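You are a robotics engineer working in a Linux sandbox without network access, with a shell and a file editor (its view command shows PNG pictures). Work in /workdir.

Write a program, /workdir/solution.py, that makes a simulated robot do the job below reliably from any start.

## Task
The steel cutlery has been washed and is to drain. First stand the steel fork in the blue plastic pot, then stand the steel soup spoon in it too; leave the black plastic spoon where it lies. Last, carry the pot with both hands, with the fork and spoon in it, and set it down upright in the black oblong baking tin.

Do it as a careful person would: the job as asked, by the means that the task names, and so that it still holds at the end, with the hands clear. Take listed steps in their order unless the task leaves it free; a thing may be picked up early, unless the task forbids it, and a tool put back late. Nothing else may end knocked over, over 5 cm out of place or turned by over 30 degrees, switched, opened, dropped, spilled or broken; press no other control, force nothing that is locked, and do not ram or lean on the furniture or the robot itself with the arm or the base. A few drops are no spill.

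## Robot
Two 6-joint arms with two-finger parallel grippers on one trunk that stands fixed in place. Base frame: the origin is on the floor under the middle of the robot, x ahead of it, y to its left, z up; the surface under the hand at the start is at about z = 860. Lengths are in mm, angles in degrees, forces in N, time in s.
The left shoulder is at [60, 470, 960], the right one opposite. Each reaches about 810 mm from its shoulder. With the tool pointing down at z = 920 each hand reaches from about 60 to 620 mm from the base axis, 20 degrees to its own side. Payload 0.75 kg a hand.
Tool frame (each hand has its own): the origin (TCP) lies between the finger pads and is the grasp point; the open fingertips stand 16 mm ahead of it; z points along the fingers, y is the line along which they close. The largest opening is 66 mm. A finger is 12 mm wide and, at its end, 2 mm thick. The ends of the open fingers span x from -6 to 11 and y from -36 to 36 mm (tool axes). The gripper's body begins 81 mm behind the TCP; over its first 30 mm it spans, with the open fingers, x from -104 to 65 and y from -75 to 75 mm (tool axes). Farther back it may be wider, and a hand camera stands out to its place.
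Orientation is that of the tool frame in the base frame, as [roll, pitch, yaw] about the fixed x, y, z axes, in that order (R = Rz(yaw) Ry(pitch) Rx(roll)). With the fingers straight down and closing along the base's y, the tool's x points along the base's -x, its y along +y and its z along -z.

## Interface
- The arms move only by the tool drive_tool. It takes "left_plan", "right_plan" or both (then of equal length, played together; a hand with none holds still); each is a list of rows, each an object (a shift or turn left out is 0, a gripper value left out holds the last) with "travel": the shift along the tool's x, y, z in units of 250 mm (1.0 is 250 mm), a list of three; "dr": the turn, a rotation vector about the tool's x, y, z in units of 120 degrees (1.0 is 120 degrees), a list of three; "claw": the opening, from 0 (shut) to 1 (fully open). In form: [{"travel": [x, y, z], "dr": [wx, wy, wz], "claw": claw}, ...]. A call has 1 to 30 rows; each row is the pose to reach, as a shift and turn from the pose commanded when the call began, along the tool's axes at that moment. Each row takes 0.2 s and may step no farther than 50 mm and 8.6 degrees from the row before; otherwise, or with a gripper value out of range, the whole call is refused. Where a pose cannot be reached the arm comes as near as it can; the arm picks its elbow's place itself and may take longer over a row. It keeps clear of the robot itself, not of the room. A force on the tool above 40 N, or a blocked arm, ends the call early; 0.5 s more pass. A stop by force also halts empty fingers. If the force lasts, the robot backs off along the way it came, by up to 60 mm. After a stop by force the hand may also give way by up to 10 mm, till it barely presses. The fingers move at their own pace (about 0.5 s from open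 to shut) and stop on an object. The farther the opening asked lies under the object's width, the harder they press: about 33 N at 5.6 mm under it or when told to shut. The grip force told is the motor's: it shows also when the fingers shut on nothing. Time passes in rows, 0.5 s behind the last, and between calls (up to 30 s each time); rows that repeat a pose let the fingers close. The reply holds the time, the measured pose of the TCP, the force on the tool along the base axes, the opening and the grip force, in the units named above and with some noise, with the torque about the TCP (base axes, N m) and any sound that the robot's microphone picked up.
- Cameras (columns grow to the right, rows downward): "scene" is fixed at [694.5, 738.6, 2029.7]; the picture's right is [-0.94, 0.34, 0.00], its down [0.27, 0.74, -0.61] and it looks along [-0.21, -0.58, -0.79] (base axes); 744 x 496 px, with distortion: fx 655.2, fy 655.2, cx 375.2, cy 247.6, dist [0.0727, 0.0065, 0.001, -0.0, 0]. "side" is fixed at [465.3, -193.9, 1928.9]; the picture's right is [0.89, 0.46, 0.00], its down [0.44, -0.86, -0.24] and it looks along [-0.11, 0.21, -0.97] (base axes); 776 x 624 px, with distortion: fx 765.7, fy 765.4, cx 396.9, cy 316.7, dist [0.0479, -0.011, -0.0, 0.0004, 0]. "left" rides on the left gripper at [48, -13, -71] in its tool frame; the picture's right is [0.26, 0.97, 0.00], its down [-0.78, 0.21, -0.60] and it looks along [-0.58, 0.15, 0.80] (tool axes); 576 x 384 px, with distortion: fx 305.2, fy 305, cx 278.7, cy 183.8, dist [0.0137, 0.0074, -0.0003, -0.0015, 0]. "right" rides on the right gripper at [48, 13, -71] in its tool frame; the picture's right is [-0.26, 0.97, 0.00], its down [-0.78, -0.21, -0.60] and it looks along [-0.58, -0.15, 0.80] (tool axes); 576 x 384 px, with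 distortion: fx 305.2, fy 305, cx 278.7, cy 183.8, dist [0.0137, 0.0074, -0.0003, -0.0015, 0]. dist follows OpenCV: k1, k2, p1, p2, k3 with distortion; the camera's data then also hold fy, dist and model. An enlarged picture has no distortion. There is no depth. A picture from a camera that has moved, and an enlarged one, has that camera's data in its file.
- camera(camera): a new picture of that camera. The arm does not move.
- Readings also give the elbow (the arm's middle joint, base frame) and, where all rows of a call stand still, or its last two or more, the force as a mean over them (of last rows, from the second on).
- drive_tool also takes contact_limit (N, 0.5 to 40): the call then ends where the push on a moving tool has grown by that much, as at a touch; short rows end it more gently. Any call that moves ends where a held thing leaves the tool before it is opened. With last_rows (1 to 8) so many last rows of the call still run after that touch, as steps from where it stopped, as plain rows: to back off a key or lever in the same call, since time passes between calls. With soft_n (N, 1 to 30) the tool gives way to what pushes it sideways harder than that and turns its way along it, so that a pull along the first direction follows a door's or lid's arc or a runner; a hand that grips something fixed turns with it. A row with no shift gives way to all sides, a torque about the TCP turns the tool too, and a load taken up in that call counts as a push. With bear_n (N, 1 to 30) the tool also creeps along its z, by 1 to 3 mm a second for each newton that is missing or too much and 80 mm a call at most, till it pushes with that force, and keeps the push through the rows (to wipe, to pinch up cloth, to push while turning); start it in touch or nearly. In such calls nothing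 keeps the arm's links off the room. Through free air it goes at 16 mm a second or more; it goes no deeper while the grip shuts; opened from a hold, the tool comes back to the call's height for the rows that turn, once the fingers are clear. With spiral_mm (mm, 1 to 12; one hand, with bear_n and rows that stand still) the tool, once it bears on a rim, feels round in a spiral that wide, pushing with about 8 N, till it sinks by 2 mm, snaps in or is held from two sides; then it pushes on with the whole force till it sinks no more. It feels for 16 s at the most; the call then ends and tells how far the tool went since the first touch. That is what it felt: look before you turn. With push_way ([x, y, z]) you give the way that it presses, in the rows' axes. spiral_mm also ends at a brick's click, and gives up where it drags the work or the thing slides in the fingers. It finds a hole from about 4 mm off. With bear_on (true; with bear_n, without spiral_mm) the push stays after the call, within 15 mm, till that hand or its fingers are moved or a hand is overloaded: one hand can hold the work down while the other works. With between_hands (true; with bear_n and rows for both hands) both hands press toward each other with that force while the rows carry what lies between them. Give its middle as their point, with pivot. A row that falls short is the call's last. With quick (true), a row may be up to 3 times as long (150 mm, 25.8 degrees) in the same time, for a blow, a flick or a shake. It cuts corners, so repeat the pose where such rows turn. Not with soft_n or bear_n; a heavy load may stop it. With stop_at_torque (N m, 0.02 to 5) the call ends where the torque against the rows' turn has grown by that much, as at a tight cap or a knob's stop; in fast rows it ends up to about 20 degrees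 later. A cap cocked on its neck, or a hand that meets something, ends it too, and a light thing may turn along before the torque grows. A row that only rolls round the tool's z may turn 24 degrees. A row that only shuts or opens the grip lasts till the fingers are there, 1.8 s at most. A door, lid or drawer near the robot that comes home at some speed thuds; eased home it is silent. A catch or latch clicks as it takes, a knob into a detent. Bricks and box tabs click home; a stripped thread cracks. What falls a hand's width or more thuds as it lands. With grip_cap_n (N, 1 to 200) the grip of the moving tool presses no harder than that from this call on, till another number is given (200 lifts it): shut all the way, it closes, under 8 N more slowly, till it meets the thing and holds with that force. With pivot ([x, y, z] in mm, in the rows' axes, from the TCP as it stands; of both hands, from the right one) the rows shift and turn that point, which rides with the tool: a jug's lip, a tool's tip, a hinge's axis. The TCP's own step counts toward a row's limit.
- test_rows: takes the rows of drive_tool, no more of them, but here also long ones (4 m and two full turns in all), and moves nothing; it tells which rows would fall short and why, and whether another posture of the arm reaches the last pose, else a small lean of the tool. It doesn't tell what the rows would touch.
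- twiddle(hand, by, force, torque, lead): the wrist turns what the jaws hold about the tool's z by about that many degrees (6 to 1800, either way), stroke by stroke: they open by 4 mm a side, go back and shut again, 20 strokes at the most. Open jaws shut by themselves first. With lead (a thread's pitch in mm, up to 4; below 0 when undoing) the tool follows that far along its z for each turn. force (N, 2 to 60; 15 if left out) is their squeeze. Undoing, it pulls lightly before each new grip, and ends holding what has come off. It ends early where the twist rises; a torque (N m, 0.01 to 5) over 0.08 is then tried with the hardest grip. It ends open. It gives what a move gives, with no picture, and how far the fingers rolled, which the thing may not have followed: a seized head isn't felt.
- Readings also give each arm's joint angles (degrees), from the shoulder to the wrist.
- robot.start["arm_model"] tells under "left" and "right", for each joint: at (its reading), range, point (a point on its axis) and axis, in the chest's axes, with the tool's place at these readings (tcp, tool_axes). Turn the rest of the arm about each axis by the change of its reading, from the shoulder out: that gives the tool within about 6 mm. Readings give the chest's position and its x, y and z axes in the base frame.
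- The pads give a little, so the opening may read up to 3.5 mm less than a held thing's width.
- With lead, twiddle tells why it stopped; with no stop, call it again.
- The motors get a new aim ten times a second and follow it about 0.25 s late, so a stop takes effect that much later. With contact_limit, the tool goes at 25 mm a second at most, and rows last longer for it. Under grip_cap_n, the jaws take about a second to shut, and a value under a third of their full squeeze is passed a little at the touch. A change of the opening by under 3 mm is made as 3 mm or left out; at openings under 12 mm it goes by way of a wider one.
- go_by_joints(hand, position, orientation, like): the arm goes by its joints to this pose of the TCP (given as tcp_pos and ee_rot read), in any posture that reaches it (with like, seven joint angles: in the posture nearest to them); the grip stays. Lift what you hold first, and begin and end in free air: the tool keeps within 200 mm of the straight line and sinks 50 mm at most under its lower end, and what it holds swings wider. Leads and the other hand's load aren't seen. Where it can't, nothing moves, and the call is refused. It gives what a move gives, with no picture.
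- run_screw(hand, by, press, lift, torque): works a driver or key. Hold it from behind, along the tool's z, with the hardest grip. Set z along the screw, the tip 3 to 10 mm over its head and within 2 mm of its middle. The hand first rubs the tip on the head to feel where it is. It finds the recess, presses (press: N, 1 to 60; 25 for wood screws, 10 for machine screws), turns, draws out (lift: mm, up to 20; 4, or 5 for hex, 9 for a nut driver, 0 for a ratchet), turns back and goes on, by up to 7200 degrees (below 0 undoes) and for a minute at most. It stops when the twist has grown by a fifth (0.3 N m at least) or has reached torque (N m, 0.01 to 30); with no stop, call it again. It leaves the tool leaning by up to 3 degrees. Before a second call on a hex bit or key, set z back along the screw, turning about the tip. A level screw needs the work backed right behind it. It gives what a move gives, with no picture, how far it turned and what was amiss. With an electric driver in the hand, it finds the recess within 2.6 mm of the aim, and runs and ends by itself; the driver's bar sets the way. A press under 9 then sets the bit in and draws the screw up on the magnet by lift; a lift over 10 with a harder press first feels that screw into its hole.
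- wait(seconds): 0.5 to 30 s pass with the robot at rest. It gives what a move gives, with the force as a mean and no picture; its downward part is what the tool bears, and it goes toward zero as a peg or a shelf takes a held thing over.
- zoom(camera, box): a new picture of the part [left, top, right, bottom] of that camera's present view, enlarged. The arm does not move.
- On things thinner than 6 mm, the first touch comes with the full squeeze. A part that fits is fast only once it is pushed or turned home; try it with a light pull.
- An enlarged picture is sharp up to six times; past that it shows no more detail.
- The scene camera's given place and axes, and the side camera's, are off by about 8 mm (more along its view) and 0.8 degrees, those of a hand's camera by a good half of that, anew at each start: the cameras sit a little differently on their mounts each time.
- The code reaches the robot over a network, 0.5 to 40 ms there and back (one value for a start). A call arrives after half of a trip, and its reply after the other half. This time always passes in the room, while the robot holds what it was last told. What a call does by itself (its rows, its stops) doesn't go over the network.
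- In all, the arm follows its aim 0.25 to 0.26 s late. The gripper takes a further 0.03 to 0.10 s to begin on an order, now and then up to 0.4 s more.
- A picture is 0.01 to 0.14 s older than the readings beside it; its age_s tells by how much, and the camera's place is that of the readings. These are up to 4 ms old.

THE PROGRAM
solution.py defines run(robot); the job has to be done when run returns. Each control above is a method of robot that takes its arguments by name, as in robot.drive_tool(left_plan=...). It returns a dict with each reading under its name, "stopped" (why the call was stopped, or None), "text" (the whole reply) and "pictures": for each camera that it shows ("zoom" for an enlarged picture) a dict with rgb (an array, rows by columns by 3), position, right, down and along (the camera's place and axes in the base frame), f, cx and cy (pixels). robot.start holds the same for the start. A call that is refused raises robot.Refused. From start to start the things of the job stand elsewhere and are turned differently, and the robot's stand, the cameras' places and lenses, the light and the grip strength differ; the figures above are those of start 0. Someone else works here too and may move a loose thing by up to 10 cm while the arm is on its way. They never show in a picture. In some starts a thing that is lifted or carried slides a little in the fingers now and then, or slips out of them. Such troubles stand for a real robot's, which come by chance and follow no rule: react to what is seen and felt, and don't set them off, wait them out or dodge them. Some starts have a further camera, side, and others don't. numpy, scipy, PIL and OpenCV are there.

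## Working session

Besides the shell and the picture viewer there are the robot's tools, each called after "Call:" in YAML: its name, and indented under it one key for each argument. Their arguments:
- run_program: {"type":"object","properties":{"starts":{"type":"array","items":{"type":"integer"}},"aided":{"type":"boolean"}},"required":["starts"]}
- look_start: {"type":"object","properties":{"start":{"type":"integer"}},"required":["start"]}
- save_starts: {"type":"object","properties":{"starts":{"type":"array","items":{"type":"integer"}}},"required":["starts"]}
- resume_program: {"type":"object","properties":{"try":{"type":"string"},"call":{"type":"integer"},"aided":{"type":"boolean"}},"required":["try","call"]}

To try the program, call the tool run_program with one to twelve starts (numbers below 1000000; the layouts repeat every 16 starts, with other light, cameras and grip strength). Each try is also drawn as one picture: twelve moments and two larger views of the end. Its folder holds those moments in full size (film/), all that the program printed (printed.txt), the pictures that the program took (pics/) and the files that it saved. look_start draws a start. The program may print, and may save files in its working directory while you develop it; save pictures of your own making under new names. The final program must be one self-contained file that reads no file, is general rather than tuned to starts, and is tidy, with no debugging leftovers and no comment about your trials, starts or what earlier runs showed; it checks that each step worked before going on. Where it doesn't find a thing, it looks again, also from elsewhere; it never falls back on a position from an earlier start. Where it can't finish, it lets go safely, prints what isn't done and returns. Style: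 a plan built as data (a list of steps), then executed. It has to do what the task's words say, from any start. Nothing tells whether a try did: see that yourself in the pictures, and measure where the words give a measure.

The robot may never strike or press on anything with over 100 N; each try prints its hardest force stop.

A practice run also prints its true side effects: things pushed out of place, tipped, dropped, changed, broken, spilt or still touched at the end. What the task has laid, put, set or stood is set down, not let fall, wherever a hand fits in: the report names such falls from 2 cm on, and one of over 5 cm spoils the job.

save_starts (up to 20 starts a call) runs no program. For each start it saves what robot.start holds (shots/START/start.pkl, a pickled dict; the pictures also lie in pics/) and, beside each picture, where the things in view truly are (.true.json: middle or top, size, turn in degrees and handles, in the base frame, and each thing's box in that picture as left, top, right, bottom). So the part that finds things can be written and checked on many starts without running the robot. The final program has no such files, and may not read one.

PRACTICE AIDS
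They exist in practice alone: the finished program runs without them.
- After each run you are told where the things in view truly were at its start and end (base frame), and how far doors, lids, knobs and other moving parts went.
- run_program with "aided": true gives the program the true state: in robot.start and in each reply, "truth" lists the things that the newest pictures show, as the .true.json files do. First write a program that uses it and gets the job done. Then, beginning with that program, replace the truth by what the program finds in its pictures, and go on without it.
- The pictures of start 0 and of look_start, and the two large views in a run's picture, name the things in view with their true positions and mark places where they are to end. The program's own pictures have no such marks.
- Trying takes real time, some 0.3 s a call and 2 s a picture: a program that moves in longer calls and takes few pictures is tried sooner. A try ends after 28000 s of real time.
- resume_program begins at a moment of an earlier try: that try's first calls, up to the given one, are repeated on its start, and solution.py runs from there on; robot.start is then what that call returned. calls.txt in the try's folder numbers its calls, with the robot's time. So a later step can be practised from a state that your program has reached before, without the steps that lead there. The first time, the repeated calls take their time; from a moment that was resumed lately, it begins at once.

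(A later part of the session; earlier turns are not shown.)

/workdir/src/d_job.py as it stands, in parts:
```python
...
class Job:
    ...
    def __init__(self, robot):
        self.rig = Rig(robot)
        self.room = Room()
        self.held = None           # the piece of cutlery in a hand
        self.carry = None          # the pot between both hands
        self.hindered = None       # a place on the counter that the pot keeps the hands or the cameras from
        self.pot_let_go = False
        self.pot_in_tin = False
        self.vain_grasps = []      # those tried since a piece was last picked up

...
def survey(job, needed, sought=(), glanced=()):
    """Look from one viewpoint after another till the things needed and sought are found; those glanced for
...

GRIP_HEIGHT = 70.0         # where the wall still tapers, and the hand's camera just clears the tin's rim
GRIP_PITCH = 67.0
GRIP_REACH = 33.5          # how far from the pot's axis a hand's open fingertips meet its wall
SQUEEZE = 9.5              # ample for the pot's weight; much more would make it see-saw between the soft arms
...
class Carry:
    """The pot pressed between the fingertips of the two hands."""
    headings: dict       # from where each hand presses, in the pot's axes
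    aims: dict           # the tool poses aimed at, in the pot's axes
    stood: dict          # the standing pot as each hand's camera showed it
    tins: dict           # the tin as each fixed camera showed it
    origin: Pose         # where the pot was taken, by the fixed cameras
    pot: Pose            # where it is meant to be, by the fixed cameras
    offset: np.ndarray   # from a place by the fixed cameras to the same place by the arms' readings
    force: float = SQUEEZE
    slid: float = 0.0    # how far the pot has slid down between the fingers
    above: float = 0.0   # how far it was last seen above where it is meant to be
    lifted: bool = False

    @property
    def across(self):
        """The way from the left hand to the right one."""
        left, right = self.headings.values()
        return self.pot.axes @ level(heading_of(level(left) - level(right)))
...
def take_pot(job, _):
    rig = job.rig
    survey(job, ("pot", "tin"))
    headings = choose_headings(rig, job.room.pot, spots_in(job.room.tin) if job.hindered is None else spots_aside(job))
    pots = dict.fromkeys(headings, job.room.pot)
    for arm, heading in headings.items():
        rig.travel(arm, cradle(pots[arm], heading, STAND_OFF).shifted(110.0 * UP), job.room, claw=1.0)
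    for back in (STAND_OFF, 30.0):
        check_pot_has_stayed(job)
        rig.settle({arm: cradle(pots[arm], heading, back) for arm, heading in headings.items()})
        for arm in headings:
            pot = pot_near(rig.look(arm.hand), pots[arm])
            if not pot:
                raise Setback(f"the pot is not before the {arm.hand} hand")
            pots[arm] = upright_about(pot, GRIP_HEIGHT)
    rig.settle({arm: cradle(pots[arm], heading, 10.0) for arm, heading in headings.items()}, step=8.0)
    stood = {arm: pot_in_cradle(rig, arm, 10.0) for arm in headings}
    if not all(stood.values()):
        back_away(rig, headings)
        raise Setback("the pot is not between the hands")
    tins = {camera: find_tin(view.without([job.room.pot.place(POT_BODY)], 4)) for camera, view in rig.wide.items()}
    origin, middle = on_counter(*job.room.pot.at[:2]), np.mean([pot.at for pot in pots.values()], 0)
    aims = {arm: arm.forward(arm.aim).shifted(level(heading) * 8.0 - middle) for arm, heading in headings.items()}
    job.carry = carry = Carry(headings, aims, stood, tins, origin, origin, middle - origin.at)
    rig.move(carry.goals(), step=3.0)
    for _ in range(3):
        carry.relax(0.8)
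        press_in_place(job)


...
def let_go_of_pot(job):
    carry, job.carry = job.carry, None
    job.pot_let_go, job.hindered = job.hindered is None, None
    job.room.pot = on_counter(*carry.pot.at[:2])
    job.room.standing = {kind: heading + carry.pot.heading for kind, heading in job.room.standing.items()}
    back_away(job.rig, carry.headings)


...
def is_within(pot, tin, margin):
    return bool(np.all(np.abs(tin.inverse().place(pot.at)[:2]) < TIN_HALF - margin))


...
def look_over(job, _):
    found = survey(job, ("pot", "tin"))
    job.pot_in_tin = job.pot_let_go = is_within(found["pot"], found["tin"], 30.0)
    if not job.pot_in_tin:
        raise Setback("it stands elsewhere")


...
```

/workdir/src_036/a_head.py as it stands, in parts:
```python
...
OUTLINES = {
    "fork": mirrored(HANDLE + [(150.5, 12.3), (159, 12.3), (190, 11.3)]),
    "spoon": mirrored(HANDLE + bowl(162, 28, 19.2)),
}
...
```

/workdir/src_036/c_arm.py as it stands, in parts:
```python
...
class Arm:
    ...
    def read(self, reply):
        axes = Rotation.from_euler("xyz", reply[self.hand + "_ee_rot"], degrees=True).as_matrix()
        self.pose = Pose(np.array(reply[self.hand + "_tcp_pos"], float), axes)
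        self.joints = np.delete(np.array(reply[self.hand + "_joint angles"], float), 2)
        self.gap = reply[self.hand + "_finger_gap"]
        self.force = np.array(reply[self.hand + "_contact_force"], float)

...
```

```bash
cd /workdir && cat -n src/b_vision.py
```

```text
     1	
     2	# ---------------------------------------------------------------- vision
     3	
     4	class View:
     5	    """A picture together with the geometry of its camera."""
     6	
     7	    def __init__(self, picture):
     8	        self.rgb = np.asarray(picture["rgb"], np.float32)
     9	        self.eye = np.array(picture["position"], float)
    10	        self.axes = np.array([picture["right"], picture["down"], picture["along"]], float)
    11	        self.focal = np.array([picture["f"], picture.get("fy", picture["f"])], float)
    12	        self.middle = np.array([picture["cx"], picture["cy"]], float)
    13	        self.dist = np.array(picture.get("dist", np.zeros(5)), float)
    14	        self.clear = np.ones(self.rgb.shape[:2], np.float32)
    15	        self.logs = np.log(cv2.GaussianBlur(self.rgb, (0, 0), 0.7) + 10.0)
    16	
    17	    def project(self, points):
    18	        local = (np.asarray(points, float) - self.eye) @ self.axes.T
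    19	        flat = np.clip(local[..., :2] / np.maximum(local[..., 2:], 1.0), -4.0, 4.0)
    20	        x, y = flat[..., 0], flat[..., 1]
    21	        k1, k2, p1, p2, k3 = self.dist
    22	        r2 = np.minimum(x * x + y * y, 2.0)
    23	        gain = 1 + r2 * (k1 + r2 * (k2 + r2 * k3))
    24	        bent = np.stack([x * gain + 2 * p1 * x * y + p2 * (r2 + 2 * x * x),
    25	                         y * gain + 2 * p2 * x * y + p1 * (r2 + 2 * y * y)], -1)
    26	        return bent * self.focal + self.middle
    27	
    28	    def at_height(self, pixel, z):
    29	        """Where the ray of a pixel meets the level plane at z."""
    30	        flat = cv2.undistortPoints(np.array([[(pixel - self.middle) / self.focal]]), np.eye(3), self.dist)
    31	        ray = np.append(flat.ravel(), 1.0) @ self.axes
    32	        return self.eye + ray * (z - self.eye[2]) / ray[2]
    33	
    34	    def scale_at(self, point):
    35	        """Pixels to a millimetre at this point."""
    36	        return self.focal[0] / max((point - self.eye) @ self.axes[2], 30.0)
    37	
    38	    def silhouette(self, points):
    39	        mask = np.zeros(self.clear.shape, np.uint8)
    40	        cv2.fillConvexPoly(mask, cv2.convexHull(np.round(self.project(points)).astype(np.int32)), 1)
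    41	        return mask
    42	
    43	    def hide(self, points, margin):
    44	        """Leave out of account what a convex body covers, and so many pixels round it."""
    45	        size = 2 * int(margin) + 1
    46	        self.clear[cv2.dilate(self.silhouette(points), np.ones((size, size), np.uint8)) > 0] = 0.0
    47	
    48	    def without(self, bodies, margin):
    49	        twin = copy(self)
    50	        twin.clear = self.clear.copy()
    51	        for points in bodies:
    52	            twin.hide(points, margin)
    53	        return twin
    54	
    55	
    56	def sample(image, pixels):
    57	    pixels = np.asarray(pixels, np.float32)
    58	    return cv2.remap(image, pixels[..., 0], pixels[..., 1], cv2.INTER_LINEAR)
    59	
    60	
    61	def is_blue(rgb):
    62	    red, green, blue = np.moveaxis(rgb, -1, 0)
    63	    return (blue > 1.45 * red + 12) & (green > 0.3 * blue) & (blue > 0.95 * green) & (blue > 40)
    64	
    65	
    66	def is_orange(rgb):
    67	    red, green, blue = np.moveaxis(rgb, -1, 0)
    68	    return (red > 70) & (green < 0.84 * red) & (green > 0.42 * red) & (blue < 0.88 * green)
    69	
    70	
    71	# How much an edge looks like that of a thing, from the logarithms of the colours on its two sides.
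    72	
    73	def pot_edge(inside, outside):
    74	    step = inside - outside
    75	    bluer = (step[..., 2] - step[..., 0]) * (outside[..., 2] - outside[..., 0] < 0.45)
    76	    brighter = step[..., 2] * (outside[..., 2] < 4.35) * (inside[..., 2] - inside[..., 0] > 0.7)
    77	    return np.maximum(bluer, brighter).clip(0.0) * (inside[..., 2] > inside[..., 0] - 0.05)
    78	
    79	
    80	def dark_edge(inside, outside):
    81	    return np.clip(outside.max(-1) - inside.max(-1), 0.0, None) * (inside.max(-1) < 4.95)
    82	
    83	
    84	def steel_edge(inside, outside):
    85	    step = inside - outside
    86	    paler = (step[..., 1] - step[..., 0]) * (outside[..., 0] > 4.2)
    87	    on_orange = outside[..., 0] - outside[..., 1] > 0.14
    88	    return np.maximum(4.0 * paler, 0.4 * norm(step) * ~on_orange)
    89	
    90	
    91	def any_edge(inside, outside):
    92	    return 1.5 * norm(inside - outside)
    93	
    94	
    95	def border_points(view, pose, corners, count):
    96	    """Points spread along a closed outline, in the thing's axes, each with a second one a little on."""
    97	    ends = np.roll(corners, -1, 0)
    98	    lengths = np.sqrt(norm(view.project(pose.place(ends)) - view.project(pose.place(corners)))
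    99	                      * norm(ends - corners))
   100	    reached = np.cumsum(lengths)
   101	    marks = (np.arange(count) + 0.5) / count * reached[-1]
   102	    edge = np.searchsorted(reached, marks)
   103	    along = (ends - corners)[edge]
   104	    points = ends[edge] - along * ((reached[edge] - marks) / lengths[edge])[:, None]
   105	    return points, points + along / norm(along)[:, None] * 0.1
   106	
   107	
   108	def body_border(body, count=160):
   109	    def border(view, pose):
   110	        return border_points(view, pose, body[ConvexHull(view.project(pose.place(body))).vertices], count)
   111	    return border
   112	
   113	
   114	def piece_border(kind):
   115	    def border(view, pose):
   116	        corners = OUTLINES[kind]
   117	        if (view.eye - pose.at) @ pose.axes[:, 2] > 0:
   118	            corners = corners[::-1]
   119	        return border_points(view, pose, corners, 220)
   120	    return border
   121	
   122	
   123	def edge_profiles(view, pose, border, edge, reach):
   124	    """The strength of the edge at each pixel step across a thing's border."""
   125	    points, onward = border(view, pose)
   126	    pixels = view.project(pose.place(points))
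   127	    along = view.project(pose.place(onward)) - pixels
   128	    outward = along[:, ::-1] * [1, -1] / (norm(along)[:, None] + 1e-9)
   129	    steps = np.arange(-reach - 2, reach + 3)
   130	    lines = pixels[:, None] + steps[:, None] * outward[:, None]
   131	    colours, clear = sample(view.logs, lines), sample(view.clear, lines) > 0.99
   132	    strength = edge(colours[:, :-4], colours[:, 4:]) + edge(colours[:, 1:-3], colours[:, 3:-1])
   133	    clear = clear[:, :-4] & clear[:, 4:]
   134	    return points, pixels, outward, strength * clear, clear[:, reach]
   135	
   136	
   137	@dataclass
   138	class Fit:
   139	    pose: Pose
   140	    points: np.ndarray   # along the border, in the thing's axes
   141	    clear: np.ndarray    # whether each is in clear view
   142	    edges: np.ndarray    # how strong an edge the picture has there; 0 for none
   143	
   144	    @property
   145	    def seen(self):
   146	        return self.clear.sum() / max(len(self.clear), 1)
   147	
   148	    @property
   149	    def support(self):
   150	        return np.count_nonzero(self.edges[self.clear]) / max(self.clear.sum(), 1)
   151	
   152	    @property
   153	    def contrast(self):
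   154	        return self.edges[self.clear].clip(0.0, 2.5).sum() / max(self.clear.sum(), 1)
   155	
   156	    def part(self, chosen):
   157	        return Fit(self.pose, self.points[chosen], self.clear[chosen], self.edges[chosen])
   158	
   159	    def good(self, seen=0.35, support=0.6):
   160	        return self.seen >= seen and self.support >= support
   161	
   162	
   163	def best_of(fits, **least):
   164	    """The pose of the best supported fit that is good, or None."""
   165	    fit = max((fit for fit in fits if fit.good(**least)), key=lambda fit: fit.support ** 3 * fit.seen, default=None)
   166	    return fit and fit.pose
   167	
   168	
   169	def fit_outline(view, guess, border, edge, spread, reaches, pivot=(0.0, 0.0, 0.0)):
   170	    """Fit a thing's border to the edges in a picture.
   171	
   172	    spread: how far it may be from the guess, along and about its own axes at the pivot.
   173	    reaches: how far to seek the edges in each round, in mm.
   174	    """
   175	    spread, pivot = np.array(spread, float), np.array(pivot, float)
   176	
   177	    def posed(change):
   178	        swing = turn(*change[3:] * spread[3:])
   179	        return guess.then(Pose(pivot + change[:3] * spread[:3] - swing @ pivot, swing))
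   180	
   181	    change = np.zeros(6)
   182	    scale = view.scale_at(guess.place(pivot))
   183	    for reach_mm in reaches:
   184	        reach = max(int(round(reach_mm * scale)), 3)
   185	        points, pixels, outward, strength, clear = edge_profiles(view, posed(change), border, edge, reach)
   186	        steps = np.arange(-reach, reach + 1)
   187	        best = np.argmax(strength / (1 + (steps / reach) ** 2), 1)
   188	        edges = strength[np.arange(len(best)), best]
   189	        found = edges > 0.3
   190	        if found.sum() < 12:
   191	            return Fit(guess, points, clear, 0.0 * edges)
   192	        weights = strength[found] ** 2 * (np.abs(np.arange(len(steps)) - best[found, None]) <= 1)
   193	        targets = pixels[found] + outward[found] * (weights @ steps / weights.sum(1))[:, None]
   194	
   195	        def misses(change):
   196	            gaps = view.project(posed(change).place(points[found])) - targets
   197	            return (gaps * outward[found]).sum(1)
   198	
   199	        def costs(change, slack=max(reach / 4, 1.0)):
   200	            miss = misses(change) / slack
   201	            return np.append(0.8 * np.sign(miss) * np.sqrt(np.log1p(miss * miss)), change)
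   202	
   203	        change = least_squares(costs, change, max_nfev=15).x
   204	    met = found.copy()
   205	    met[found] = np.abs(misses(change)) < max(1.6, 0.9 * scale)
   206	    return Fit(posed(change), points, clear, edges * met)
   207	
   208	
   209	class Overhead:
   210	    """What a view shows of a level plane, as a map with x down its rows and y along its columns."""
   211	
   212	    def __init__(self, view, area, height, pitch):
   213	        self.corner, self.pitch, self.height = np.array(area[::2]), pitch, height
   214	        x, y = np.meshgrid(np.arange(*area[:2], pitch), np.arange(*area[2:], pitch), indexing="ij")
   215	        pixels = view.project(np.stack([x, y, np.full_like(x, COUNTER_Z + height)], -1))
   216	        self.rgb = sample(cv2.GaussianBlur(view.rgb, (0, 0), 0.7), pixels)
   217	        self.clear = (sample(view.clear, pixels) > 0.99) & ~is_blue(self.rgb)
   218	
   219	    def classes(self):
   220	        """Maps of what is steel and of what is black: 1 where it is, -1 where it isn't, 0 where unknown."""
   221	        logs = np.log(self.rgb + 8.0)
   222	        tones = np.dstack([logs[..., 1] - logs[..., 0], logs[..., 1]])
   223	        bare = counter = is_orange(self.rgb) & self.clear
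   224	        if counter.sum() < 100:
   225	            return np.zeros(bare.shape, np.float32), np.zeros(bare.shape, np.float32)
   226	        for width in (25.0, 12.0, 8.0):
   227	            weight = bare.astype(np.float32)[..., None]
   228	            total = cv2.GaussianBlur(np.dstack([tones * weight, weight]), (0, 0), width / self.pitch)
   229	            usual = (total[..., :2] + 1e-3 * np.median(tones[counter], 0)) / (total[..., 2:] + 1e-3)
   230	            paler, brighter = np.moveaxis(tones - usual, -1, 0)
   231	            bare = counter & (paler < 0.04)
   232	        dark = np.clip((-0.62 - brighter) / 0.25, 0.0, 1.0)
   233	        steel = np.clip((paler - 0.03) / 0.05, 0.0, 1.0) * (1 - dark)
   234	        return tuple(((2 * share - 1) * self.clear).astype(np.float32) for share in (steel, dark))
   235	
   236	    def room_at(self, points):
   237	        """How far the bare counter reaches round each point."""
   238	        bare = (is_orange(self.rgb) & (np.maximum(*self.classes()) < 0)).astype(np.uint8)
   239	        room = cv2.distanceTransform(cv2.morphologyEx(bare, cv2.MORPH_CLOSE, np.ones((3, 3))), cv2.DIST_L2, 3)
   240	        return self.pitch * sample(room, (np.array(points)[..., :2] - self.corner)[..., ::-1] / self.pitch)
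   241	
   242	    def search(self, evidence, outline, band, headings, keep=3):
   243	        """The best places of a flat outline: evidence in a band within it and none in a band around."""
   244	        middle = (outline.max(0) + outline.min(0)) / 2
   245	        half = int((norm(outline - middle).max() + band) / self.pitch) + 2
   246	        shape = [cv2.getOptimalDFTSize(size + half + 1) for size in np.maximum(evidence.shape, half)]
   247	        spectrum = rfft2(evidence, shape)
   248	        best = np.full(evidence.shape, -1.0, np.float32)
   249	        best_heading = np.zeros(evidence.shape, np.float32)
   250	        for heading in headings:
   251	            corners = ((outline - middle) @ turn(0, 0, heading).T)[:, 1::-1] / self.pitch + half
   252	            inside = np.zeros((2 * half + 1,) * 2, np.uint8)
   253	            cv2.fillPoly(inside, [np.round(corners * 16).astype(np.int32)], 1, shift=4)
   254	            within, around = (part * (cv2.distanceTransform(part, cv2.DIST_L2, 3) * self.pitch < band)
   255	                              for part in (inside, 1 - inside))
   256	            kernel = (within / within.sum() - around / around.sum()).astype(np.float32) / 2
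   257	            score = irfft2(spectrum * rfft2(kernel[::-1, ::-1], shape), shape)
   258	            score = score[half:half + best.shape[0], half:half + best.shape[1]]
   259	            best_heading[score > best] = heading
   260	            best = np.maximum(best, score)
   261	        places = []
   262	        for _ in range(keep):
   263	            cell = np.unravel_index(best.argmax(), best.shape)
   264	            centre = on_counter(*self.corner + np.array(cell) * self.pitch, best_heading[cell], self.height)
   265	            places.append((float(best[cell]), centre.then(Pose(-middle * [1, 1, 0]))))
   266	            cv2.circle(best, (int(cell[1]), int(cell[0])), int(45 / self.pitch), -1.0, -1)
   267	        return places
   268	
   269	
   270	def area_round(point, half):
   271	    return point[0] - half, point[0] + half, point[1] - half, point[1] + half
   272	
   273	
   274	def middle_of(piece):
   275	    return piece.place([PIECE_LENGTH / 2, 0, 0])
   276	
   277	
   278	def reversed_piece(piece):
   279	    return piece.then(Pose(np.array([PIECE_LENGTH, 0.0, 0.0]), turn(0, 0, 180)))
   280	
   281	
   282	def spot_pot(view, area=WORK_AREA):
   283	    """Roughly where the pot stands: the blue patch over the counter that is nearest to its size."""
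   284	    mask = cv2.morphologyEx((is_blue(view.rgb) * view.clear).astype(np.uint8), cv2.MORPH_CLOSE,
   285	                            np.ones((7, 7), np.uint8))
   286	    count, _, stats, centres = cv2.connectedComponentsWithStats(mask)
   287	    places = []
   288	    for size, centre in zip(stats[1:, cv2.CC_STAT_AREA], centres[1:]):
   289	        x, y, _ = view.at_height(centre, COUNTER_Z + 0.58 * POT_HEIGHT)
   290	        if size > 80 and area[0] < x < area[1] and area[2] < y < area[3]:
   291	            pot = on_counter(x, y)
   292	            share = size / max((view.silhouette(pot.place(POT_BODY)) * view.clear).sum(), 1)
   293	            places.append((min(share, 1 / share), pot))
   294	    share, pot = max(places, key=lambda place: place[0], default=(0.0, None))
   295	    return pot if share > 0.3 else None
   296	
   297	
   298	def fit_pot(view, guess, spread=(30, 30, 0.3, 0.1, 0.1, 0.01), reaches=(20, 12, 6, 3, 2)):
   299	    return fit_outline(view, guess, body_border(POT_BODY), pot_edge, spread, reaches, (0, 0, POT_HEIGHT / 2))
   300	
   301	
   302	def find_pot(view, support):
   303	    """The pot, if it stands upright."""
   304	    guess = spot_pot(view)
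   305	    return guess and best_of([fit_pot(view, guess)], seen=0.4, support=support)
   306	
   307	
   308	def pot_near(view, guess):
   309	    """The pot as a hand camera shows it near a guess, though the fingers hide much of it; or None."""
   310	    worth = (2.0 * is_blue(view.rgb) - 1.0) * view.clear
   311	    for pitch in (14.0, 5.0):
   312	        guess = max((guess.shifted([pitch * x, pitch * y, 0.0]) for x, y in product(range(-3, 4), repeat=2)),
   313	                    key=lambda pot: worth[view.silhouette(pot.place(POT_BODY)) > 0].sum() - norm(pot.at - guess.at))
   314	    fits = [fit_pot(view, guess.shifted(UP * z), (12, 12, 10, 3, 3, 0.01), (9, 5, 3, 2, 1.5)) for z in (0, -10, 10)]
   315	    return best_of(fits, seen=0.15, support=0.6)
   316	
   317	
   318	def pot_by_rim(view, guess):
   319	    """The pot from a short arc of its rim, as a hand sees it from just over its mouth; or None."""
   320	    fits = [fit_pot(view, guess.shifted([x, y, 0.0]), (10, 10, 4, 1, 1, 0.01), (14, 8, 4, 2))
   321	            for x, y in ((0, 0), *product((-12, 12), repeat=2))]
   322	    pots = [fit.pose for fit in fits if fit.good(0.06, 0.85)]
   323	    return min(pots, key=lambda pot: norm(pot.at - guess.at), default=None)
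   324	
   325	
   326	def pot_mismatch(view, pot):
   327	    """The share of the pixels in and just around a pot's expected outline that gainsay it."""
   328	    inner, outer, near = (view.silhouette(pot.place(POT_BODY * [scale, scale, 1.0])) * view.clear > 0
   329	                          for scale in (0.72, 1.28, 2.0))
   330	    warm = view.rgb[..., 0] > view.rgb[..., 2] + 25
   331	    wrong = (inner & warm).sum() + (near & ~outer & is_blue(view.rgb)).sum()
   332	    return wrong / (inner.sum() + 400.0)
   333	
   334	
   335	def new_over_rim(before, after, pot):
   336	    """The area that has changed between two views of a fixed camera, where handles stand out of the pot."""
   337	    crown = after.silhouette(pot.place(np.vstack([ring(POT_RADIUS, POT_HEIGHT), ring(85.0, 180.0)])))
   338	    changed = (np.abs(after.logs - before.logs).max(-1) > 0.25).astype(np.uint8)
   339	    changed = cv2.morphologyEx(changed, cv2.MORPH_OPEN, np.ones((2, 2), np.uint8))
   340	    return (changed * crown * before.clear * after.clear).sum() / after.scale_at(pot.place(UP * POT_HEIGHT)) ** 2
   341	
   342	
   343	def grounded(view, pose, height=0.0):
   344	    """A fitted pose brought back to the counter, from which a camera's error along its view has taken it."""
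   345	    x, y, _ = view.at_height(view.project(pose.at), COUNTER_Z + height)
   346	    return on_counter(x, y, pose.heading, height)
   347	
   348	
   349	def fit_tin(view, guess, reaches=(14, 8, 4, 3)):
   350	    fit = fit_outline(view, guess, body_border(TIN_BODY, 240), dark_edge, (20, 20, 4, 0.5, 0.5, 6), reaches)
   351	    return replace(fit, pose=grounded(view, fit.pose))
   352	
   353	
   354	def find_tin(view):
   355	    """The tin, by its black rim on the counter."""
   356	    overhead = Overhead(view, (WORK_AREA[0], WORK_AREA[1] + 80, *WORK_AREA[2:]), 0.7 * TIN_HEIGHT, 3.0)
   357	    bright = overhead.rgb.max(-1)
   358	    counter = is_orange(overhead.rgb) & (bright > 0.6 * np.percentile(bright, 80))
   359	    evidence = np.where(counter, -1.0, bright < 0.45 * np.percentile(bright, 80)) * overhead.clear
   360	    places = overhead.search(evidence.astype(np.float32), rounded_box(TIN_HALF, 25.0, 0.0), 14.0, range(0, 180, 3))
   361	    fits = [fit_tin(view, on_counter(tin.at[0] + x, tin.at[1] + y, tin.heading)) for score, tin in places
   362	            for x, y in product((0, -18, 18), repeat=2) if score > max(0.2, 0.7 * places[0][0])]
   363	    fit = max((fit for fit in fits if fit.good(0.35, 0.7)), key=lambda fit: fit.contrast, default=None)
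   364	    return fit and fit.pose
   365	
   366	
   367	def piece_places(view, kind, area, pitch=1.5):
   368	    """The places that look most like this piece of steel cutlery, best first."""
   369	    overhead = Overhead(view, area, PIECE_TOP, pitch)
   370	    places = overhead.search(overhead.classes()[0], OUTLINES[kind], 9.0, range(0, 360, 3), keep=5)
   371	    return [piece for score, piece in places if score > 0.25]
   372	
   373	
   374	def fit_piece(view, kind, guess, spread=(15, 15, 6, 2, 2, 8), reaches=(8, 4, 2, 1.5, 1.5), pivot=(60, 0, 0)):
   375	    return fit_outline(view, guess, piece_border(kind), steel_edge, spread, reaches, pivot)
   376	
   377	
   378	def is_steel(view, piece):
   379	    """Whether a piece's handle is too bright, against the counter beside it, to be of black plastic."""
   380	    pixels = view.project(piece.place([np.linspace([8, y, 0], [110, y, 0], 30) for y in (0, -15, 15)]))
   381	    clear = (sample(view.clear, pixels) > 0.99).all(0)
   382	    middle, *sides = sample(view.logs, pixels)[:, clear, :2].mean(-1)
   383	    return clear.sum() >= 8 and np.median(middle - np.mean(sides, 0)) > -0.68
   384	
   385	
   386	def recognise(view, kind, guess, rivals):
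   387	    """Fit a piece near the guess, either way round; None unless it plainly is this piece and none of its rivals."""
   388	    def fitted(name):
   389	        fits = [fit_piece(view, name, pose.then(Pose(np.array([x, 0.0, 0.0]))))
   390	                for pose, x in product((guess, reversed_piece(guess)), (0.0, -10.0, 10.0))]
   391	        return max(fits, key=lambda fit: fit.support)
   392	
   393	    fit = fitted(kind)
   394	    handle, end = (fit.part(fit.points[:, 0] < length) for length in (NECK, 3.0))
   395	    plain = fit.good(0.5, 0.77) and handle.good(0.5, 0.9) and (end.seen < 0.5 or end.support > 0.5)
   396	    if plain and is_steel(view, fit.pose) and all(fitted(rival).support < fit.support - 0.04 for rival in rivals):
   397	        return fit.pose
   398	    return None
   399	
   400	
   401	def clutter_beside(view, piece):
   402	    """Points of other things that lie beside a piece's handle, in the piece's axes."""
   403	    overhead = Overhead(view, area_round(piece.place([50, 0, 0]), 90.0), PIECE_TOP, 1.5)
   404	    covered = cv2.morphologyEx((np.maximum(*overhead.classes()) > 0).astype(np.uint8), cv2.MORPH_OPEN,
   405	                               np.ones((3, 3), np.uint8))
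   406	    points = overhead.corner + np.argwhere(covered) * overhead.pitch
   407	    points = (points - piece.at[:2]) @ turn(0, 0, piece.heading)[:2, :2]
   408	    return points[np.abs(points[:, 1]) > 12.0]
   409	
   410	
   411	def fit_fingers(view, tool, gap):
   412	    """Where the tool is by the look of its fingertips."""
   413	    def border(view, pose):
   414	        parts = [body_border(finger_body(side, gap)[:8], 240)(view, pose) for side in (-1, 1)]
   415	        points, onward = (np.vstack(part) for part in zip(*parts))
   416	        return points[points[:, 2] > -10], onward[points[:, 2] > -10]
   417	
   418	    fits = [fit_outline(view, tool.then(Pose(np.array([x, 0.0, z]))), border, dark_edge, (6, 4, 7, 0.3, 0.3, 0.4),
   419	                        (8, 4, 2, 1, 1), (0, 0, FINGERTIP)) for x, z in ((0, 0), *product((-4, 4), (-7, 7)))]
   420	    return max(fits, key=lambda fit: fit.support)
```

```bash
cd /workdir && cat src/z_dev.py; cat build.sh; cat tmp/sum.py; cat tmp/tr1.py; cat tmp/cs.py; tail -3 src/d_job.py
```

```text
# ================================================================ DEV ONLY
import pickle as _pickle, traceback as _tb, sys as _sys
np.set_printoptions(precision=1, suppress=True, linewidth=200)
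_real_run = run
_N = [0]
_LOG = open('trace.txt', 'w')
_print = print
def print(*a, **k):
    k.pop('file', None); _print(*a, file=_LOG, flush=True, **k)
    t = ' '.join(str(x) for x in a)
    if t.startswith(('Could not', 'Not done', 'The pot stands', 'STOP', 'SOUND', 'RESULT', 'Traceback')): _print(f'[{_N[0]}]', t[:1500] if t.startswith('Trace') else t[:230])
def _fmt(v):
    if isinstance(v, Pose): return f"<{v.at} h{v.heading:.0f} t{v.tilt:.1f}>"
    if isinstance(v, Fit): return f"Fit({_fmt(v.pose)} seen {v.seen:.2f} sup {v.support:.2f})"
    if isinstance(v, Grasp): return f"Grasp({v.arm.hand} s{v.along} a{v.pitch})"
    if isinstance(v, Arm): return v.hand
    if isinstance(v, dict): return '{' + ', '.join(f"{_fmt(k)}: {_fmt(x)}" for k, x in v.items()) + '}'
    if isinstance(v, (tuple, list)): return '(' + ', '.join(_fmt(x) for x in v) + ')'
    if isinstance(v, float): return f"{v:.2f}"
    return str(v)[:60]
def _trace(name):
    f = globals()[name]
    def g(*a, **k):
        r = f(*a, **k)
        extra = ''
        if name == 'best_of':
            extra = _sys._getframe(1).f_code.co_name + ' ' + ' '.join(f"{x.seen:.2f}/{x.support:.2f}" for x in a[0])
        print(f"   [{_N[0]}] {name} {extra} {[x for x in a if isinstance(x, str)]} -> {_fmt(r)}")
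        return r
    globals()[name] = g
for _n in ('best_of', 'recognise', 'survey', 'choose_grasp', 'choose_headings', 'pot_mismatch', 'pot_lookout', 'pot_by_rim', 'find_pot', 'new_over_rim'): _trace(_n)
_send = Rig.send
def _send2(self, rows, *a):
    try: _send(self, rows, *a)
    finally:
        f = _sys._getframe(2)
        names = []
        while f and f.f_code.co_name != 'attempt': names.append(f.f_code.co_name); f = f.f_back
        for arm in rows[0]:
            r = self.robot.last; aim = arm.forward(arm.aim)
            print(f"[{_N[0]}] t={r['time']} {'<'.join(names[:3])} {arm.hand[0]} n={len(rows)} p={arm.pose.at} d={arm.pose.at - aim.at} dR={turn_of(arm.pose.axes @ aim.axes.T)} F={r[arm.hand + '_contact_force']} gap={arm.gap} g={r[arm.hand + '_gripper_force']}" + (' ' + str(r.get('sound')) if r.get('sound') else ''))
Rig.send = _send2
_steady = steady_pot
def steady_pot(job):
    c = job.carry; before = {a: p.at.copy() for a, p in c.aims.items()}
    _steady(job)
    print(f"   [{_N[0]}] steady meant={c.pot.at} h{c.pot.heading:.0f} force {c.above:.1f} slid {c.slid:.1f} trims", [(p.at - before[a]) @ c.pot.axes.T for a, p in c.aims.items()])
_attempt = attempt
def attempt(job, says, act, *a):
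    print('==', says); _attempt(job, says, act, *a)
class _Proxy:
    def __init__(s, robot): s.r = robot; s.start = robot.start; s.Refused = robot.Refused; s.log = []; s.last = robot.start; s.truth = {}
    def __getattr__(s, name):
        def call(**k):
            _N[0] += 1
            try: r = getattr(s.r, name)(**k)
            except s.Refused as e:
                s.log.append((name, k, str(e))); raise
            s.log.append((name, k, r)); s.last = r
            if r.get('stopped'): print('STOP', r['text'][:400].replace('\n', ' | '))
            if 'heard' in r['text'] or 'sound' in r['text']: print('SOUND', [l for l in r['text'].split('\n') if 'heard' in l or 'sound' in l])
            if name in ('camera', 'zoom'):
                for t in r.get('truth') or []:
                    if t['name'] not in ('fork', 'soup spoon', 'salad spoon', 'cutlery pot', 'pie tin'): continue
                    v = (t.get('centre'), t.get('yaw'), t.get('tilt'))
                    if s.truth.get(t['name']) != v:
                        s.truth[t['name']] = v; print(f"      TRUTH [{_N[0]}] {t['name']} {v} {t.get('foot_top_z')}")
            return r
        return call
def run(robot):
    p = _Proxy(robot)
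    try: _real_run(p)
    except Exception: print(_tb.format_exc())
    if getattr(robot, 'replay', False) is not True:
        import io
        def slim(r):
            if not isinstance(r, dict) or not r.get('pictures'): return r
            return {**r, 'pictures': {c: {**q, 'rgb': cv2.imencode('.png', np.asarray(q['rgb']))[1] if False else None} for c, q in r['pictures'].items()}}
        _pickle.dump((slim(p.start), [(n, k, slim(r)) for n, k, r in p.log]), open('log.pkl', 'wb'))
#!/bin/bash
cd /workdir
if [ "$1" = final ]; then cat src/a_head.py src/b_vision.py src/c_arm.py src/d_job.py > solution.py
else cat src/a_head.py src/b_vision.py src/c_arm.py src/d_job.py src/z_dev.py > solution.py; fi
python3 -m py_compile solution.py && wc -l solution.py
"""one line for each run: setbacks and carry figures"""
import sys,re,glob,subprocess
for d in sorted(x for a in sys.argv[1:] for x in glob.glob(f'/workdir/runs/{a}*')):
    r=d.split('/')[-1]; L=subprocess.run(['python3','/workdir/tmp/cs.py',r],capture_output=True,text=True).stdout
    F=[int(x) for x in re.findall(r' F(\d+)',L)]; t=[int(x) for x in re.findall(r' t(\d+) foot',L)]; s=[float(x) for x in re.findall(r'slid ([-\d.]+)',L)]
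    T=open(d+'/trace.txt').read()
    print(r,'Fmax',max(F,default=0),'tilt',max(t,default=0),'mean %.1f'%(sum(t)/max(len(t),1)),'slid',max(s,default=0),'|',' | '.join(x[10:75] for x in re.findall(r'Could not .*',T)),'|',T.strip().split('\n')[-1][:22])
exec(open('/workdir/tmp/lib.py').read())
import functools
for s in range(16):
    start=pickle.load(open(f'shots/{s}/start.pkl','rb'))
    T={t['name']:t for f in glob.glob(f'shots/{s}/pics/*.true.json') for t in json.load(open(f))['things']}
    pot=on_counter(*T['cutlery pot']['centre'][:2]); tin=on_counter(*T['pie tin']['centre'][:2],T['pie tin']['yaw'])
    class R: pass
    rig=R(); rig.arms={h:Arm(h,start) for h in HANDS}
    o=f"{s:2d} pot{pot.at[:2]} tin{tin.at[:2]}"
    for GRIP_HEIGHT,GRIP_PITCH in ((85,72),(70,64),(58,58)):
        try:
            h=choose_headings(rig,pot,spots_in(tin)); c,spot=choose_spot(h,pot,spots_in(tin))
            st=max(a.stretch(cradle(spot.shifted(UP*LIFT),x)) for a,x in h.items())
            lw=min(a.leeway([cradle(pot,x),cradle(spot,x)]) for a,x in h.items())
            o+=f" | {list(h.values())} tw{spot.heading:.0f} c{c:.1f} st{st:.0f} lw{lw:.0f} {tin.inverse().place(spot.at)[:2].round()}"
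        except Setback as e: o+=' | --'
    print(o)
"""carry summary"""
import re,sys,numpy as np
for run in sys.argv[1:]:
    print('#',run); o=''; on=False
    for l in open(f'/workdir/runs/{run}/trace.txt'):
        m=re.match(r'\[(\d+)\] t=\S+ (\S+) ([lr]) n=\d+ p=\[(.*?)\] d=\[(.*?)\] dR.* F=\[(.*?)\] gap=(\S+) g=(\S+)',l)
        if m and re.search('^move<take_pot|take_up_fr|shift_pot|set_pot_down|grip<back',m[2]):
            on=True; F=np.array(m[6].split(','),float); d=np.array(m[5].split(),float)
            if m[3]=='l':
                if o: print(o)
                o=f"{m[1]} {m[2].split('<')[1][:9]}"
            o+=f" | {m[3]} z{float(m[4].split()[2]):.0f} d{np.round(d).astype(int)} F{np.linalg.norm(F):.0f} g{m[8]}"
        elif m: on=False
        t=re.search(r'TRUTH \[\d+\] cutlery pot \(\[(.*?)\], \S+ (\d+)\) \[(\d+)',l)
        if t and on: o=re.sub(r' POT.*','',o)+f" POT {t[1].replace('.0','')} t{t[2]} foot{t[3]}"
        s=re.search(r'steady meant=\[(.*?)\] (h\S+ force \S+ slid \S+)',l)
        if s: o+=f" meant z{float(s[1].split()[2]):.0f} {s[2]}"
        if l.startswith(('Could','STOP')): print(o); o=''; print(l[:150].rstrip())
    print(o)
    for arm in job.free_arms():
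        attempt(job, f"take the {arm.hand} hand away", park, arm)
    print(f"Not done: {undone}." if undone else "The pot stands in the tin with the fork and the spoon in it.")
```

```bash
cd /workdir && cp -r src src_043 && python3 - <<'EOF'
import re
p='src/d_job.py'; s=open(p).read()
s=s.replace('''GRIP_HEIGHT = 70.0         # where the wall still tapers, and the hand's camera just clears the tin's rim
GRIP_PITCH = 67.0
''','''GRIP_HEIGHT = 82.0         # where the wall still tapers, and the hand's camera clears the tin's rim
GRIP_PITCH = 77.0          # nearly level, because steeper fingertips creep up the wall
''')
s=s.replace('''        self.pot_let_go = False
        self.pot_in_tin = False
''','''        self.squeeze = SQUEEZE
        self.pot_let_go = False    # over the tin
        self.pot_in_tin = False    # as seen afterwards
''')
s=s.replace('''    force: float = SQUEEZE
''','''    force: float
''')
s=s.replace('''Carry(headings, aims, stood, tins, origin, origin, middle - origin.at)''','''Carry(headings, aims, stood, tins, origin, origin, middle - origin.at, job.squeeze)''')
s=s.replace('''    job.pot_let_go, job.hindered = job.hindered is None, None
    job.room.pot = on_counter''','''    job.pot_let_go, job.hindered, job.squeeze = is_within(carry.pot, job.room.tin, 0.0), None, carry.force
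    job.room.pot = on_counter''')
s=s.replace('''    found = survey(job, ("pot", "tin"))
    job.pot_in_tin = job.pot_let_go = is_within(found["pot"], found["tin"], 30.0)
''','''    found = survey(job, ("pot", "tin"), glanced=OUTLINES)
    job.room.standing = {kind: heading for kind, heading in job.room.standing.items() if kind not in found}
    job.pot_in_tin = job.pot_let_go = is_within(found["pot"], found["tin"], 30.0)
''')
open(p,'w').write(s)
EOF
diff src_043/d_job.py src/d_job.py; ./build.sh; sed -i 's/for GRIP_HEIGHT,GRIP_PITCH in .*/for GRIP_HEIGHT,GRIP_PITCH in ((82,77),):/' tmp/tr1.py; cat tmp/lib.py | head -20; python3 tmp/tr1.py
```

```text
21,22c21,23
<         self.pot_let_go = False
<         self.pot_in_tin = False
---
>         self.squeeze = SQUEEZE
>         self.pot_let_go = False    # over the tin
>         self.pot_in_tin = False    # as seen afterwards
508,509c509,510
< GRIP_HEIGHT = 70.0         # where the wall still tapers, and the hand's camera just clears the tin's rim
< GRIP_PITCH = 67.0
---
> GRIP_HEIGHT = 82.0         # where the wall still tapers, and the hand's camera clears the tin's rim
> GRIP_PITCH = 77.0          # nearly level, because steeper fingertips creep up the wall
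535c536
<     force: float = SQUEEZE
---
>     force: float
658c659
<     job.carry = carry = Carry(headings, aims, stood, tins, origin, origin, middle - origin.at)
---
>     job.carry = carry = Carry(headings, aims, stood, tins, origin, origin, middle - origin.at, job.squeeze)
683c684
<     job.pot_let_go, job.hindered = job.hindered is None, None
---
>     job.pot_let_go, job.hindered, job.squeeze = is_within(carry.pot, job.room.tin, 0.0), None, carry.force
837c838,839
<     found = survey(job, ("pot", "tin"))
---
>     found = survey(job, ("pot", "tin"), glanced=OUTLINES)
>     job.room.standing = {kind: heading for kind, heading in job.room.standing.items() if kind not in found}
1892 solution.py
import sys,pickle,json,time,glob,os
os.chdir('/workdir')
exec(''.join(open(f'src/{n}.py').read() for n in ('a_head','b_vision','c_arm','d_job')))
np.set_printoptions(precision=1,suppress=True,linewidth=190)
def load(run):
    d=f'runs/{run}'; start,log=pickle.load(open(d+'/log.pkl','rb'))
    files=sorted(glob.glob(d+'/pics/*.png'),key=lambda f:int(os.path.basename(f).split('_')[0]))
    rd=lambda f: cv2.imread(f)[...,::-1].copy()
    for c,p in start['pictures'].items(): p['rgb']=rd(f'{d}/pics/000_{c}.png')
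    files=[f for f in files if not os.path.basename(f).startswith('000_')]
    i=0
    for n,k,r in log:
        if isinstance(r,dict) and r.get('pictures'):
            for c,p in r['pictures'].items():
                assert files[i].endswith(c+'.png'),(files[i],c); p['rgb']=rd(files[i]); p['file']=files[i]; i+=1
    return start,[None]+log
class FR:
    class Refused(Exception): pass
    def __init__(s,start): s.start=start
def view_at(start,log,n,rig=None):
 0 pot[372.  57.] tin[631.  47.] | [-80, 70] tw0 c1.0 st525 lw15 [ 0. 54.]
 1 pot[374. 100.] tin[620.  81.] | [-80, 70] tw0 c1.1 st526 lw14 [-21.  54.]
 2 pot[376.  50.] tin[610.  13.] | [-80, 80] tw0 c0.6 st534 lw24 [-41.   0.]
 3 pot[302. -37.] tin[646. -33.] | [-80, 70] tw15 c2.3 st537 lw8 [-41.  54.]
 4 pot[356.   0.] tin[554. -65.] | [-80, 90] tw0 c0.2 st522 lw26 [-20. -18.]
 5 pot[265. 132.] tin[571.  24.] | [-80, 80] tw0 c0.1 st525 lw13 [  0. -18.]
 6 pot[387.  50.] tin[575. -36.] | [-80, 80] tw0 c0.2 st525 lw26 [20. 18.]
 7 pot[353.  50.] tin[596. 170.] | [-70, 80] tw-15 c2.5 st539 lw15 [ 62. -54.]
 8 pot[388.  50.] tin[597. 175.] | [-90, 70] tw0 c2.1 st530 lw18 [ 82. -54.]
 9 pot[387. 103.] tin[594.  80.] | [-90, 70] tw0 c0.7 st532 lw17 [  0. -36.]
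10 pot[386. 129.] tin[605. 119.] | [-90, 70] tw0 c1.3 st526 lw17 [ 41. -54.]
11 pot[275.  99.] tin[636.  95.] | [-70, 80] tw-15 c2.1 st537 lw8 [ 20. -54.]
12 pot[381. 177.] tin[632. 204.] | [-70, 80] tw-15 c6.0 st569 lw16 [ 82. -54.]
13 pot[353.  50.] tin[603.  39.] | [-80, 80] tw0 c0.7 st524 lw26 [-41.  36.]
14 pot[366.  50.] tin[588.  65.] | [-90, 70] tw0 c0.5 st522 lw14 [20. 36.]
15 pot[386. -48.] tin[611. -80.] | [-70, 80] tw0 c0.7 st524 lw17 [-41. -36.]
```

Call:
run_program:
  starts: [42,47,48,12,7,11]
  aided: true

```text
start 42: the program ran to its end; ended at 366 s after 275 calls; force stops 0; side effects: none; picture: runs/044_start42/film.png
truly, at the start (base frame, mm): fork middle [303.0, 180.0, 863.0], turned -90.0 degrees; cutlery pot middle [386.0, 129.0, 918.0], turned -17.0 degrees; soup spoon middle [427.0, -106.0, 863.0], turned 92.0 degrees; pie tin middle [605.0, 119.0, 877.0], turned -90.0 degrees; salad spoon middle [333.0, 350.0, 863.0], turned -90.0 degrees; drinking bottle cap middle [600.0, 510.0, 1077.0], turned -90.0 degrees
truly, at the end (base frame, mm): fork middle [568.0, 91.0, 946.0], turned -171.0 degrees; cutlery pot middle [551.0, 76.0, 922.0], turned -16.0 degrees; soup spoon middle [568.0, 81.0, 947.0], turned -149.0 degrees; pie tin middle [605.0, 119.0, 877.0], turned -90.0 degrees; salad spoon middle [333.0, 350.0, 863.0], turned -90.0 degrees
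[146] Could not take the pot in both hands: the pot is not before the right hand.
[275] The pot stands in the tin with the fork and the spoon in it.

start 47: the program ran to its end; ended at 316 s after 262 calls; force stops 0; side effects: none; picture: runs/044_start47/film.png
truly, at the start (base frame, mm): fork middle [289.0, 191.0, 863.0], turned -169.0 degrees; cutlery pot middle [386.0, -48.0, 918.0], turned -153.0 degrees; soup spoon middle [244.0, 46.0, 863.0], turned 77.0 degrees; pie tin middle [611.0, -80.0, 877.0], turned -95.0 degrees; salad spoon middle [347.0, 350.0, 863.0], turned -90.0 degrees
truly, at the end (base frame, mm): fork middle [576.0, -65.0, 948.0], turned 150.0 degrees; cutlery pot middle [559.0, -53.0, 922.0], turned -153.0 degrees; soup spoon middle [582.0, -53.0, 947.0], turned 148.0 degrees; pie tin middle [611.0, -80.0, 877.0], turned -95.0 degrees; salad spoon middle [347.0, 350.0, 863.0], turned -90.0 degrees
truly, parts that move: cutlery drawer slides from 0 (shut) to 351 (open) mm: 0 at the start, 0 to 0 on the way, 0 at the end; utensil drawer slides from 0 (shut) to 351 (open) mm: 0 at the start, 0 to 0 on the way, 0 at the end
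[262] The pot stands in the tin with the fork and the spoon in it.

start 48: the program ran to its end; ended at 321 s after 263 calls; force stops 0; side effects: none; picture: runs/044_start48/film.png
truly, at the start (base frame, mm): fork middle [294.0, 180.0, 863.0], turned -90.0 degrees; cutlery pot middle [372.0, 57.0, 918.0], turned -92.0 degrees; soup spoon middle [368.0, -143.0, 863.0], turned -97.0 degrees; pie tin middle [631.0, 47.0, 877.0], turned 99.0 degrees; salad spoon middle [324.0, 350.0, 863.0], turned -90.0 degrees
truly, at the end (base frame, mm): fork middle [601.0, 41.0, 947.0], turned 162.0 degrees; cutlery pot middle [580.0, 38.0, 922.0], turned -94.0 degrees; soup spoon middle [593.0, 53.0, 946.0], turned -150.0 degrees; pie tin middle [631.0, 47.0, 877.0], turned 99.0 degrees; salad spoon middle [324.0, 350.0, 863.0], turned -90.0 degrees
truly, parts that move: cutlery drawer slides from 0 (shut) to 351 (open) mm: 0 at the start, 0 to 0 on the way, 0 at the end
[175] Could not lift the pot: it has slid between the fingers.
[263] The pot stands in the tin with the fork and the spoon in it.

start 12: the program ran to its end; ended at 302 s after 267 calls; force stops 0; side effects: none; picture: runs/044_start12/film.png
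truly, at the start (base frame, mm): fork middle [294.0, 230.0, 863.0], turned -90.0 degrees; cutlery pot middle [381.0, 177.0, 918.0], turned -123.0 degrees; soup spoon middle [271.0, -64.0, 863.0], turned -112.0 degrees; pie tin middle [632.0, 204.0, 877.0], turned -82.0 degrees; salad spoon middle [324.0, 400.0, 863.0], turned -90.0 degrees
truly, at the end (base frame, mm): fork middle [613.0, 111.0, 948.0], turned 161.0 degrees; cutlery pot middle [590.0, 119.0, 922.0], turned -134.0 degrees; soup spoon middle [604.0, 105.0, 947.0], turned 156.0 degrees; pie tin middle [632.0, 204.0, 877.0], turned -82.0 degrees; salad spoon middle [324.0, 400.0, 863.0], turned -90.0 degrees
[173] Could not lift the pot: it has slid between the fingers.
[267] The pot stands in the tin with the fork and the spoon in it.

start 7: the program ran to its end; ended at 331 s after 268 calls; force stops 0; side effects: none; picture: runs/044_start7/film.png
truly, at the start (base frame, mm): fork middle [281.0, 168.0, 863.0], turned -171.0 degrees; cutlery pot middle [353.0, 50.0, 918.0], turned -90.0 degrees; soup spoon middle [319.0, -172.0, 863.0], turned -15.0 degrees; pie tin middle [596.0, 170.0, 877.0], turned -67.0 degrees; salad spoon middle [323.0, 350.0, 863.0], turned -90.0 degrees
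truly, at the end (base frame, mm): fork middle [573.0, 124.0, 945.0], turned 144.0 degrees; cutlery pot middle [555.0, 131.0, 922.0], turned -109.0 degrees; soup spoon middle [567.0, 114.0, 948.0], turned 155.0 degrees; pie tin middle [596.0, 170.0, 877.0], turned -67.0 degrees; salad spoon middle [323.0, 350.0, 863.0], turned -90.0 degrees
truly, parts that move: utensil drawer slides from 0 (shut) to 351 (open) mm: 0 at the start, 0 to 0 on the way, 0 at the end; cutlery drawer slides from 0 (shut) to 351 (open) mm: 0 at the start, 0 to 0 on the way, 0 at the end; towel drawer slides from 0 (shut) to 351 (open) mm: 0 at the start, 0 to 0 on the way, 0 at the end
[177] Could not lift the pot: it has slid between the fingers.
[268] The pot stands in the tin with the fork and the spoon in it.

start 11: the program ran to its end; ended at 318 s after 284 calls; force stops 0; side effects: none; picture: runs/044_start11/film.png
truly, at the start (base frame, mm): fork middle [288.0, 234.0, 863.0], turned -28.0 degrees; cutlery pot middle [275.0, 99.0, 918.0], turned 23.0 degrees; soup spoon middle [320.0, -155.0, 863.0], turned 169.0 degrees; pie tin middle [636.0, 95.0, 877.0], turned -88.0 degrees; salad spoon middle [352.0, 400.0, 863.0], turned -90.0 degrees
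truly, at the end (base frame, mm): fork middle [593.0, 50.0, 945.0], turned 148.0 degrees; cutlery pot middle [572.0, 54.0, 922.0], turned 6.0 degrees; soup spoon middle [586.0, 67.0, 946.0], turned -143.0 degrees; pie tin middle [636.0, 95.0, 877.0], turned -88.0 degrees; salad spoon middle [352.0, 400.0, 863.0], turned -90.0 degrees
truly, parts that move: cutlery drawer slides from 0 (shut) to 351 (open) mm: 0 at the start, 0 to 0 on the way, 0 at the end; utensil drawer slides from 0 (shut) to 351 (open) mm: 0 at the start, 0 to 0 on the way, 0 at the end
[196] Could not lift the pot: it has slid between the fingers.
[284] The pot stands in the tin with the fork and the spoon in it.
```

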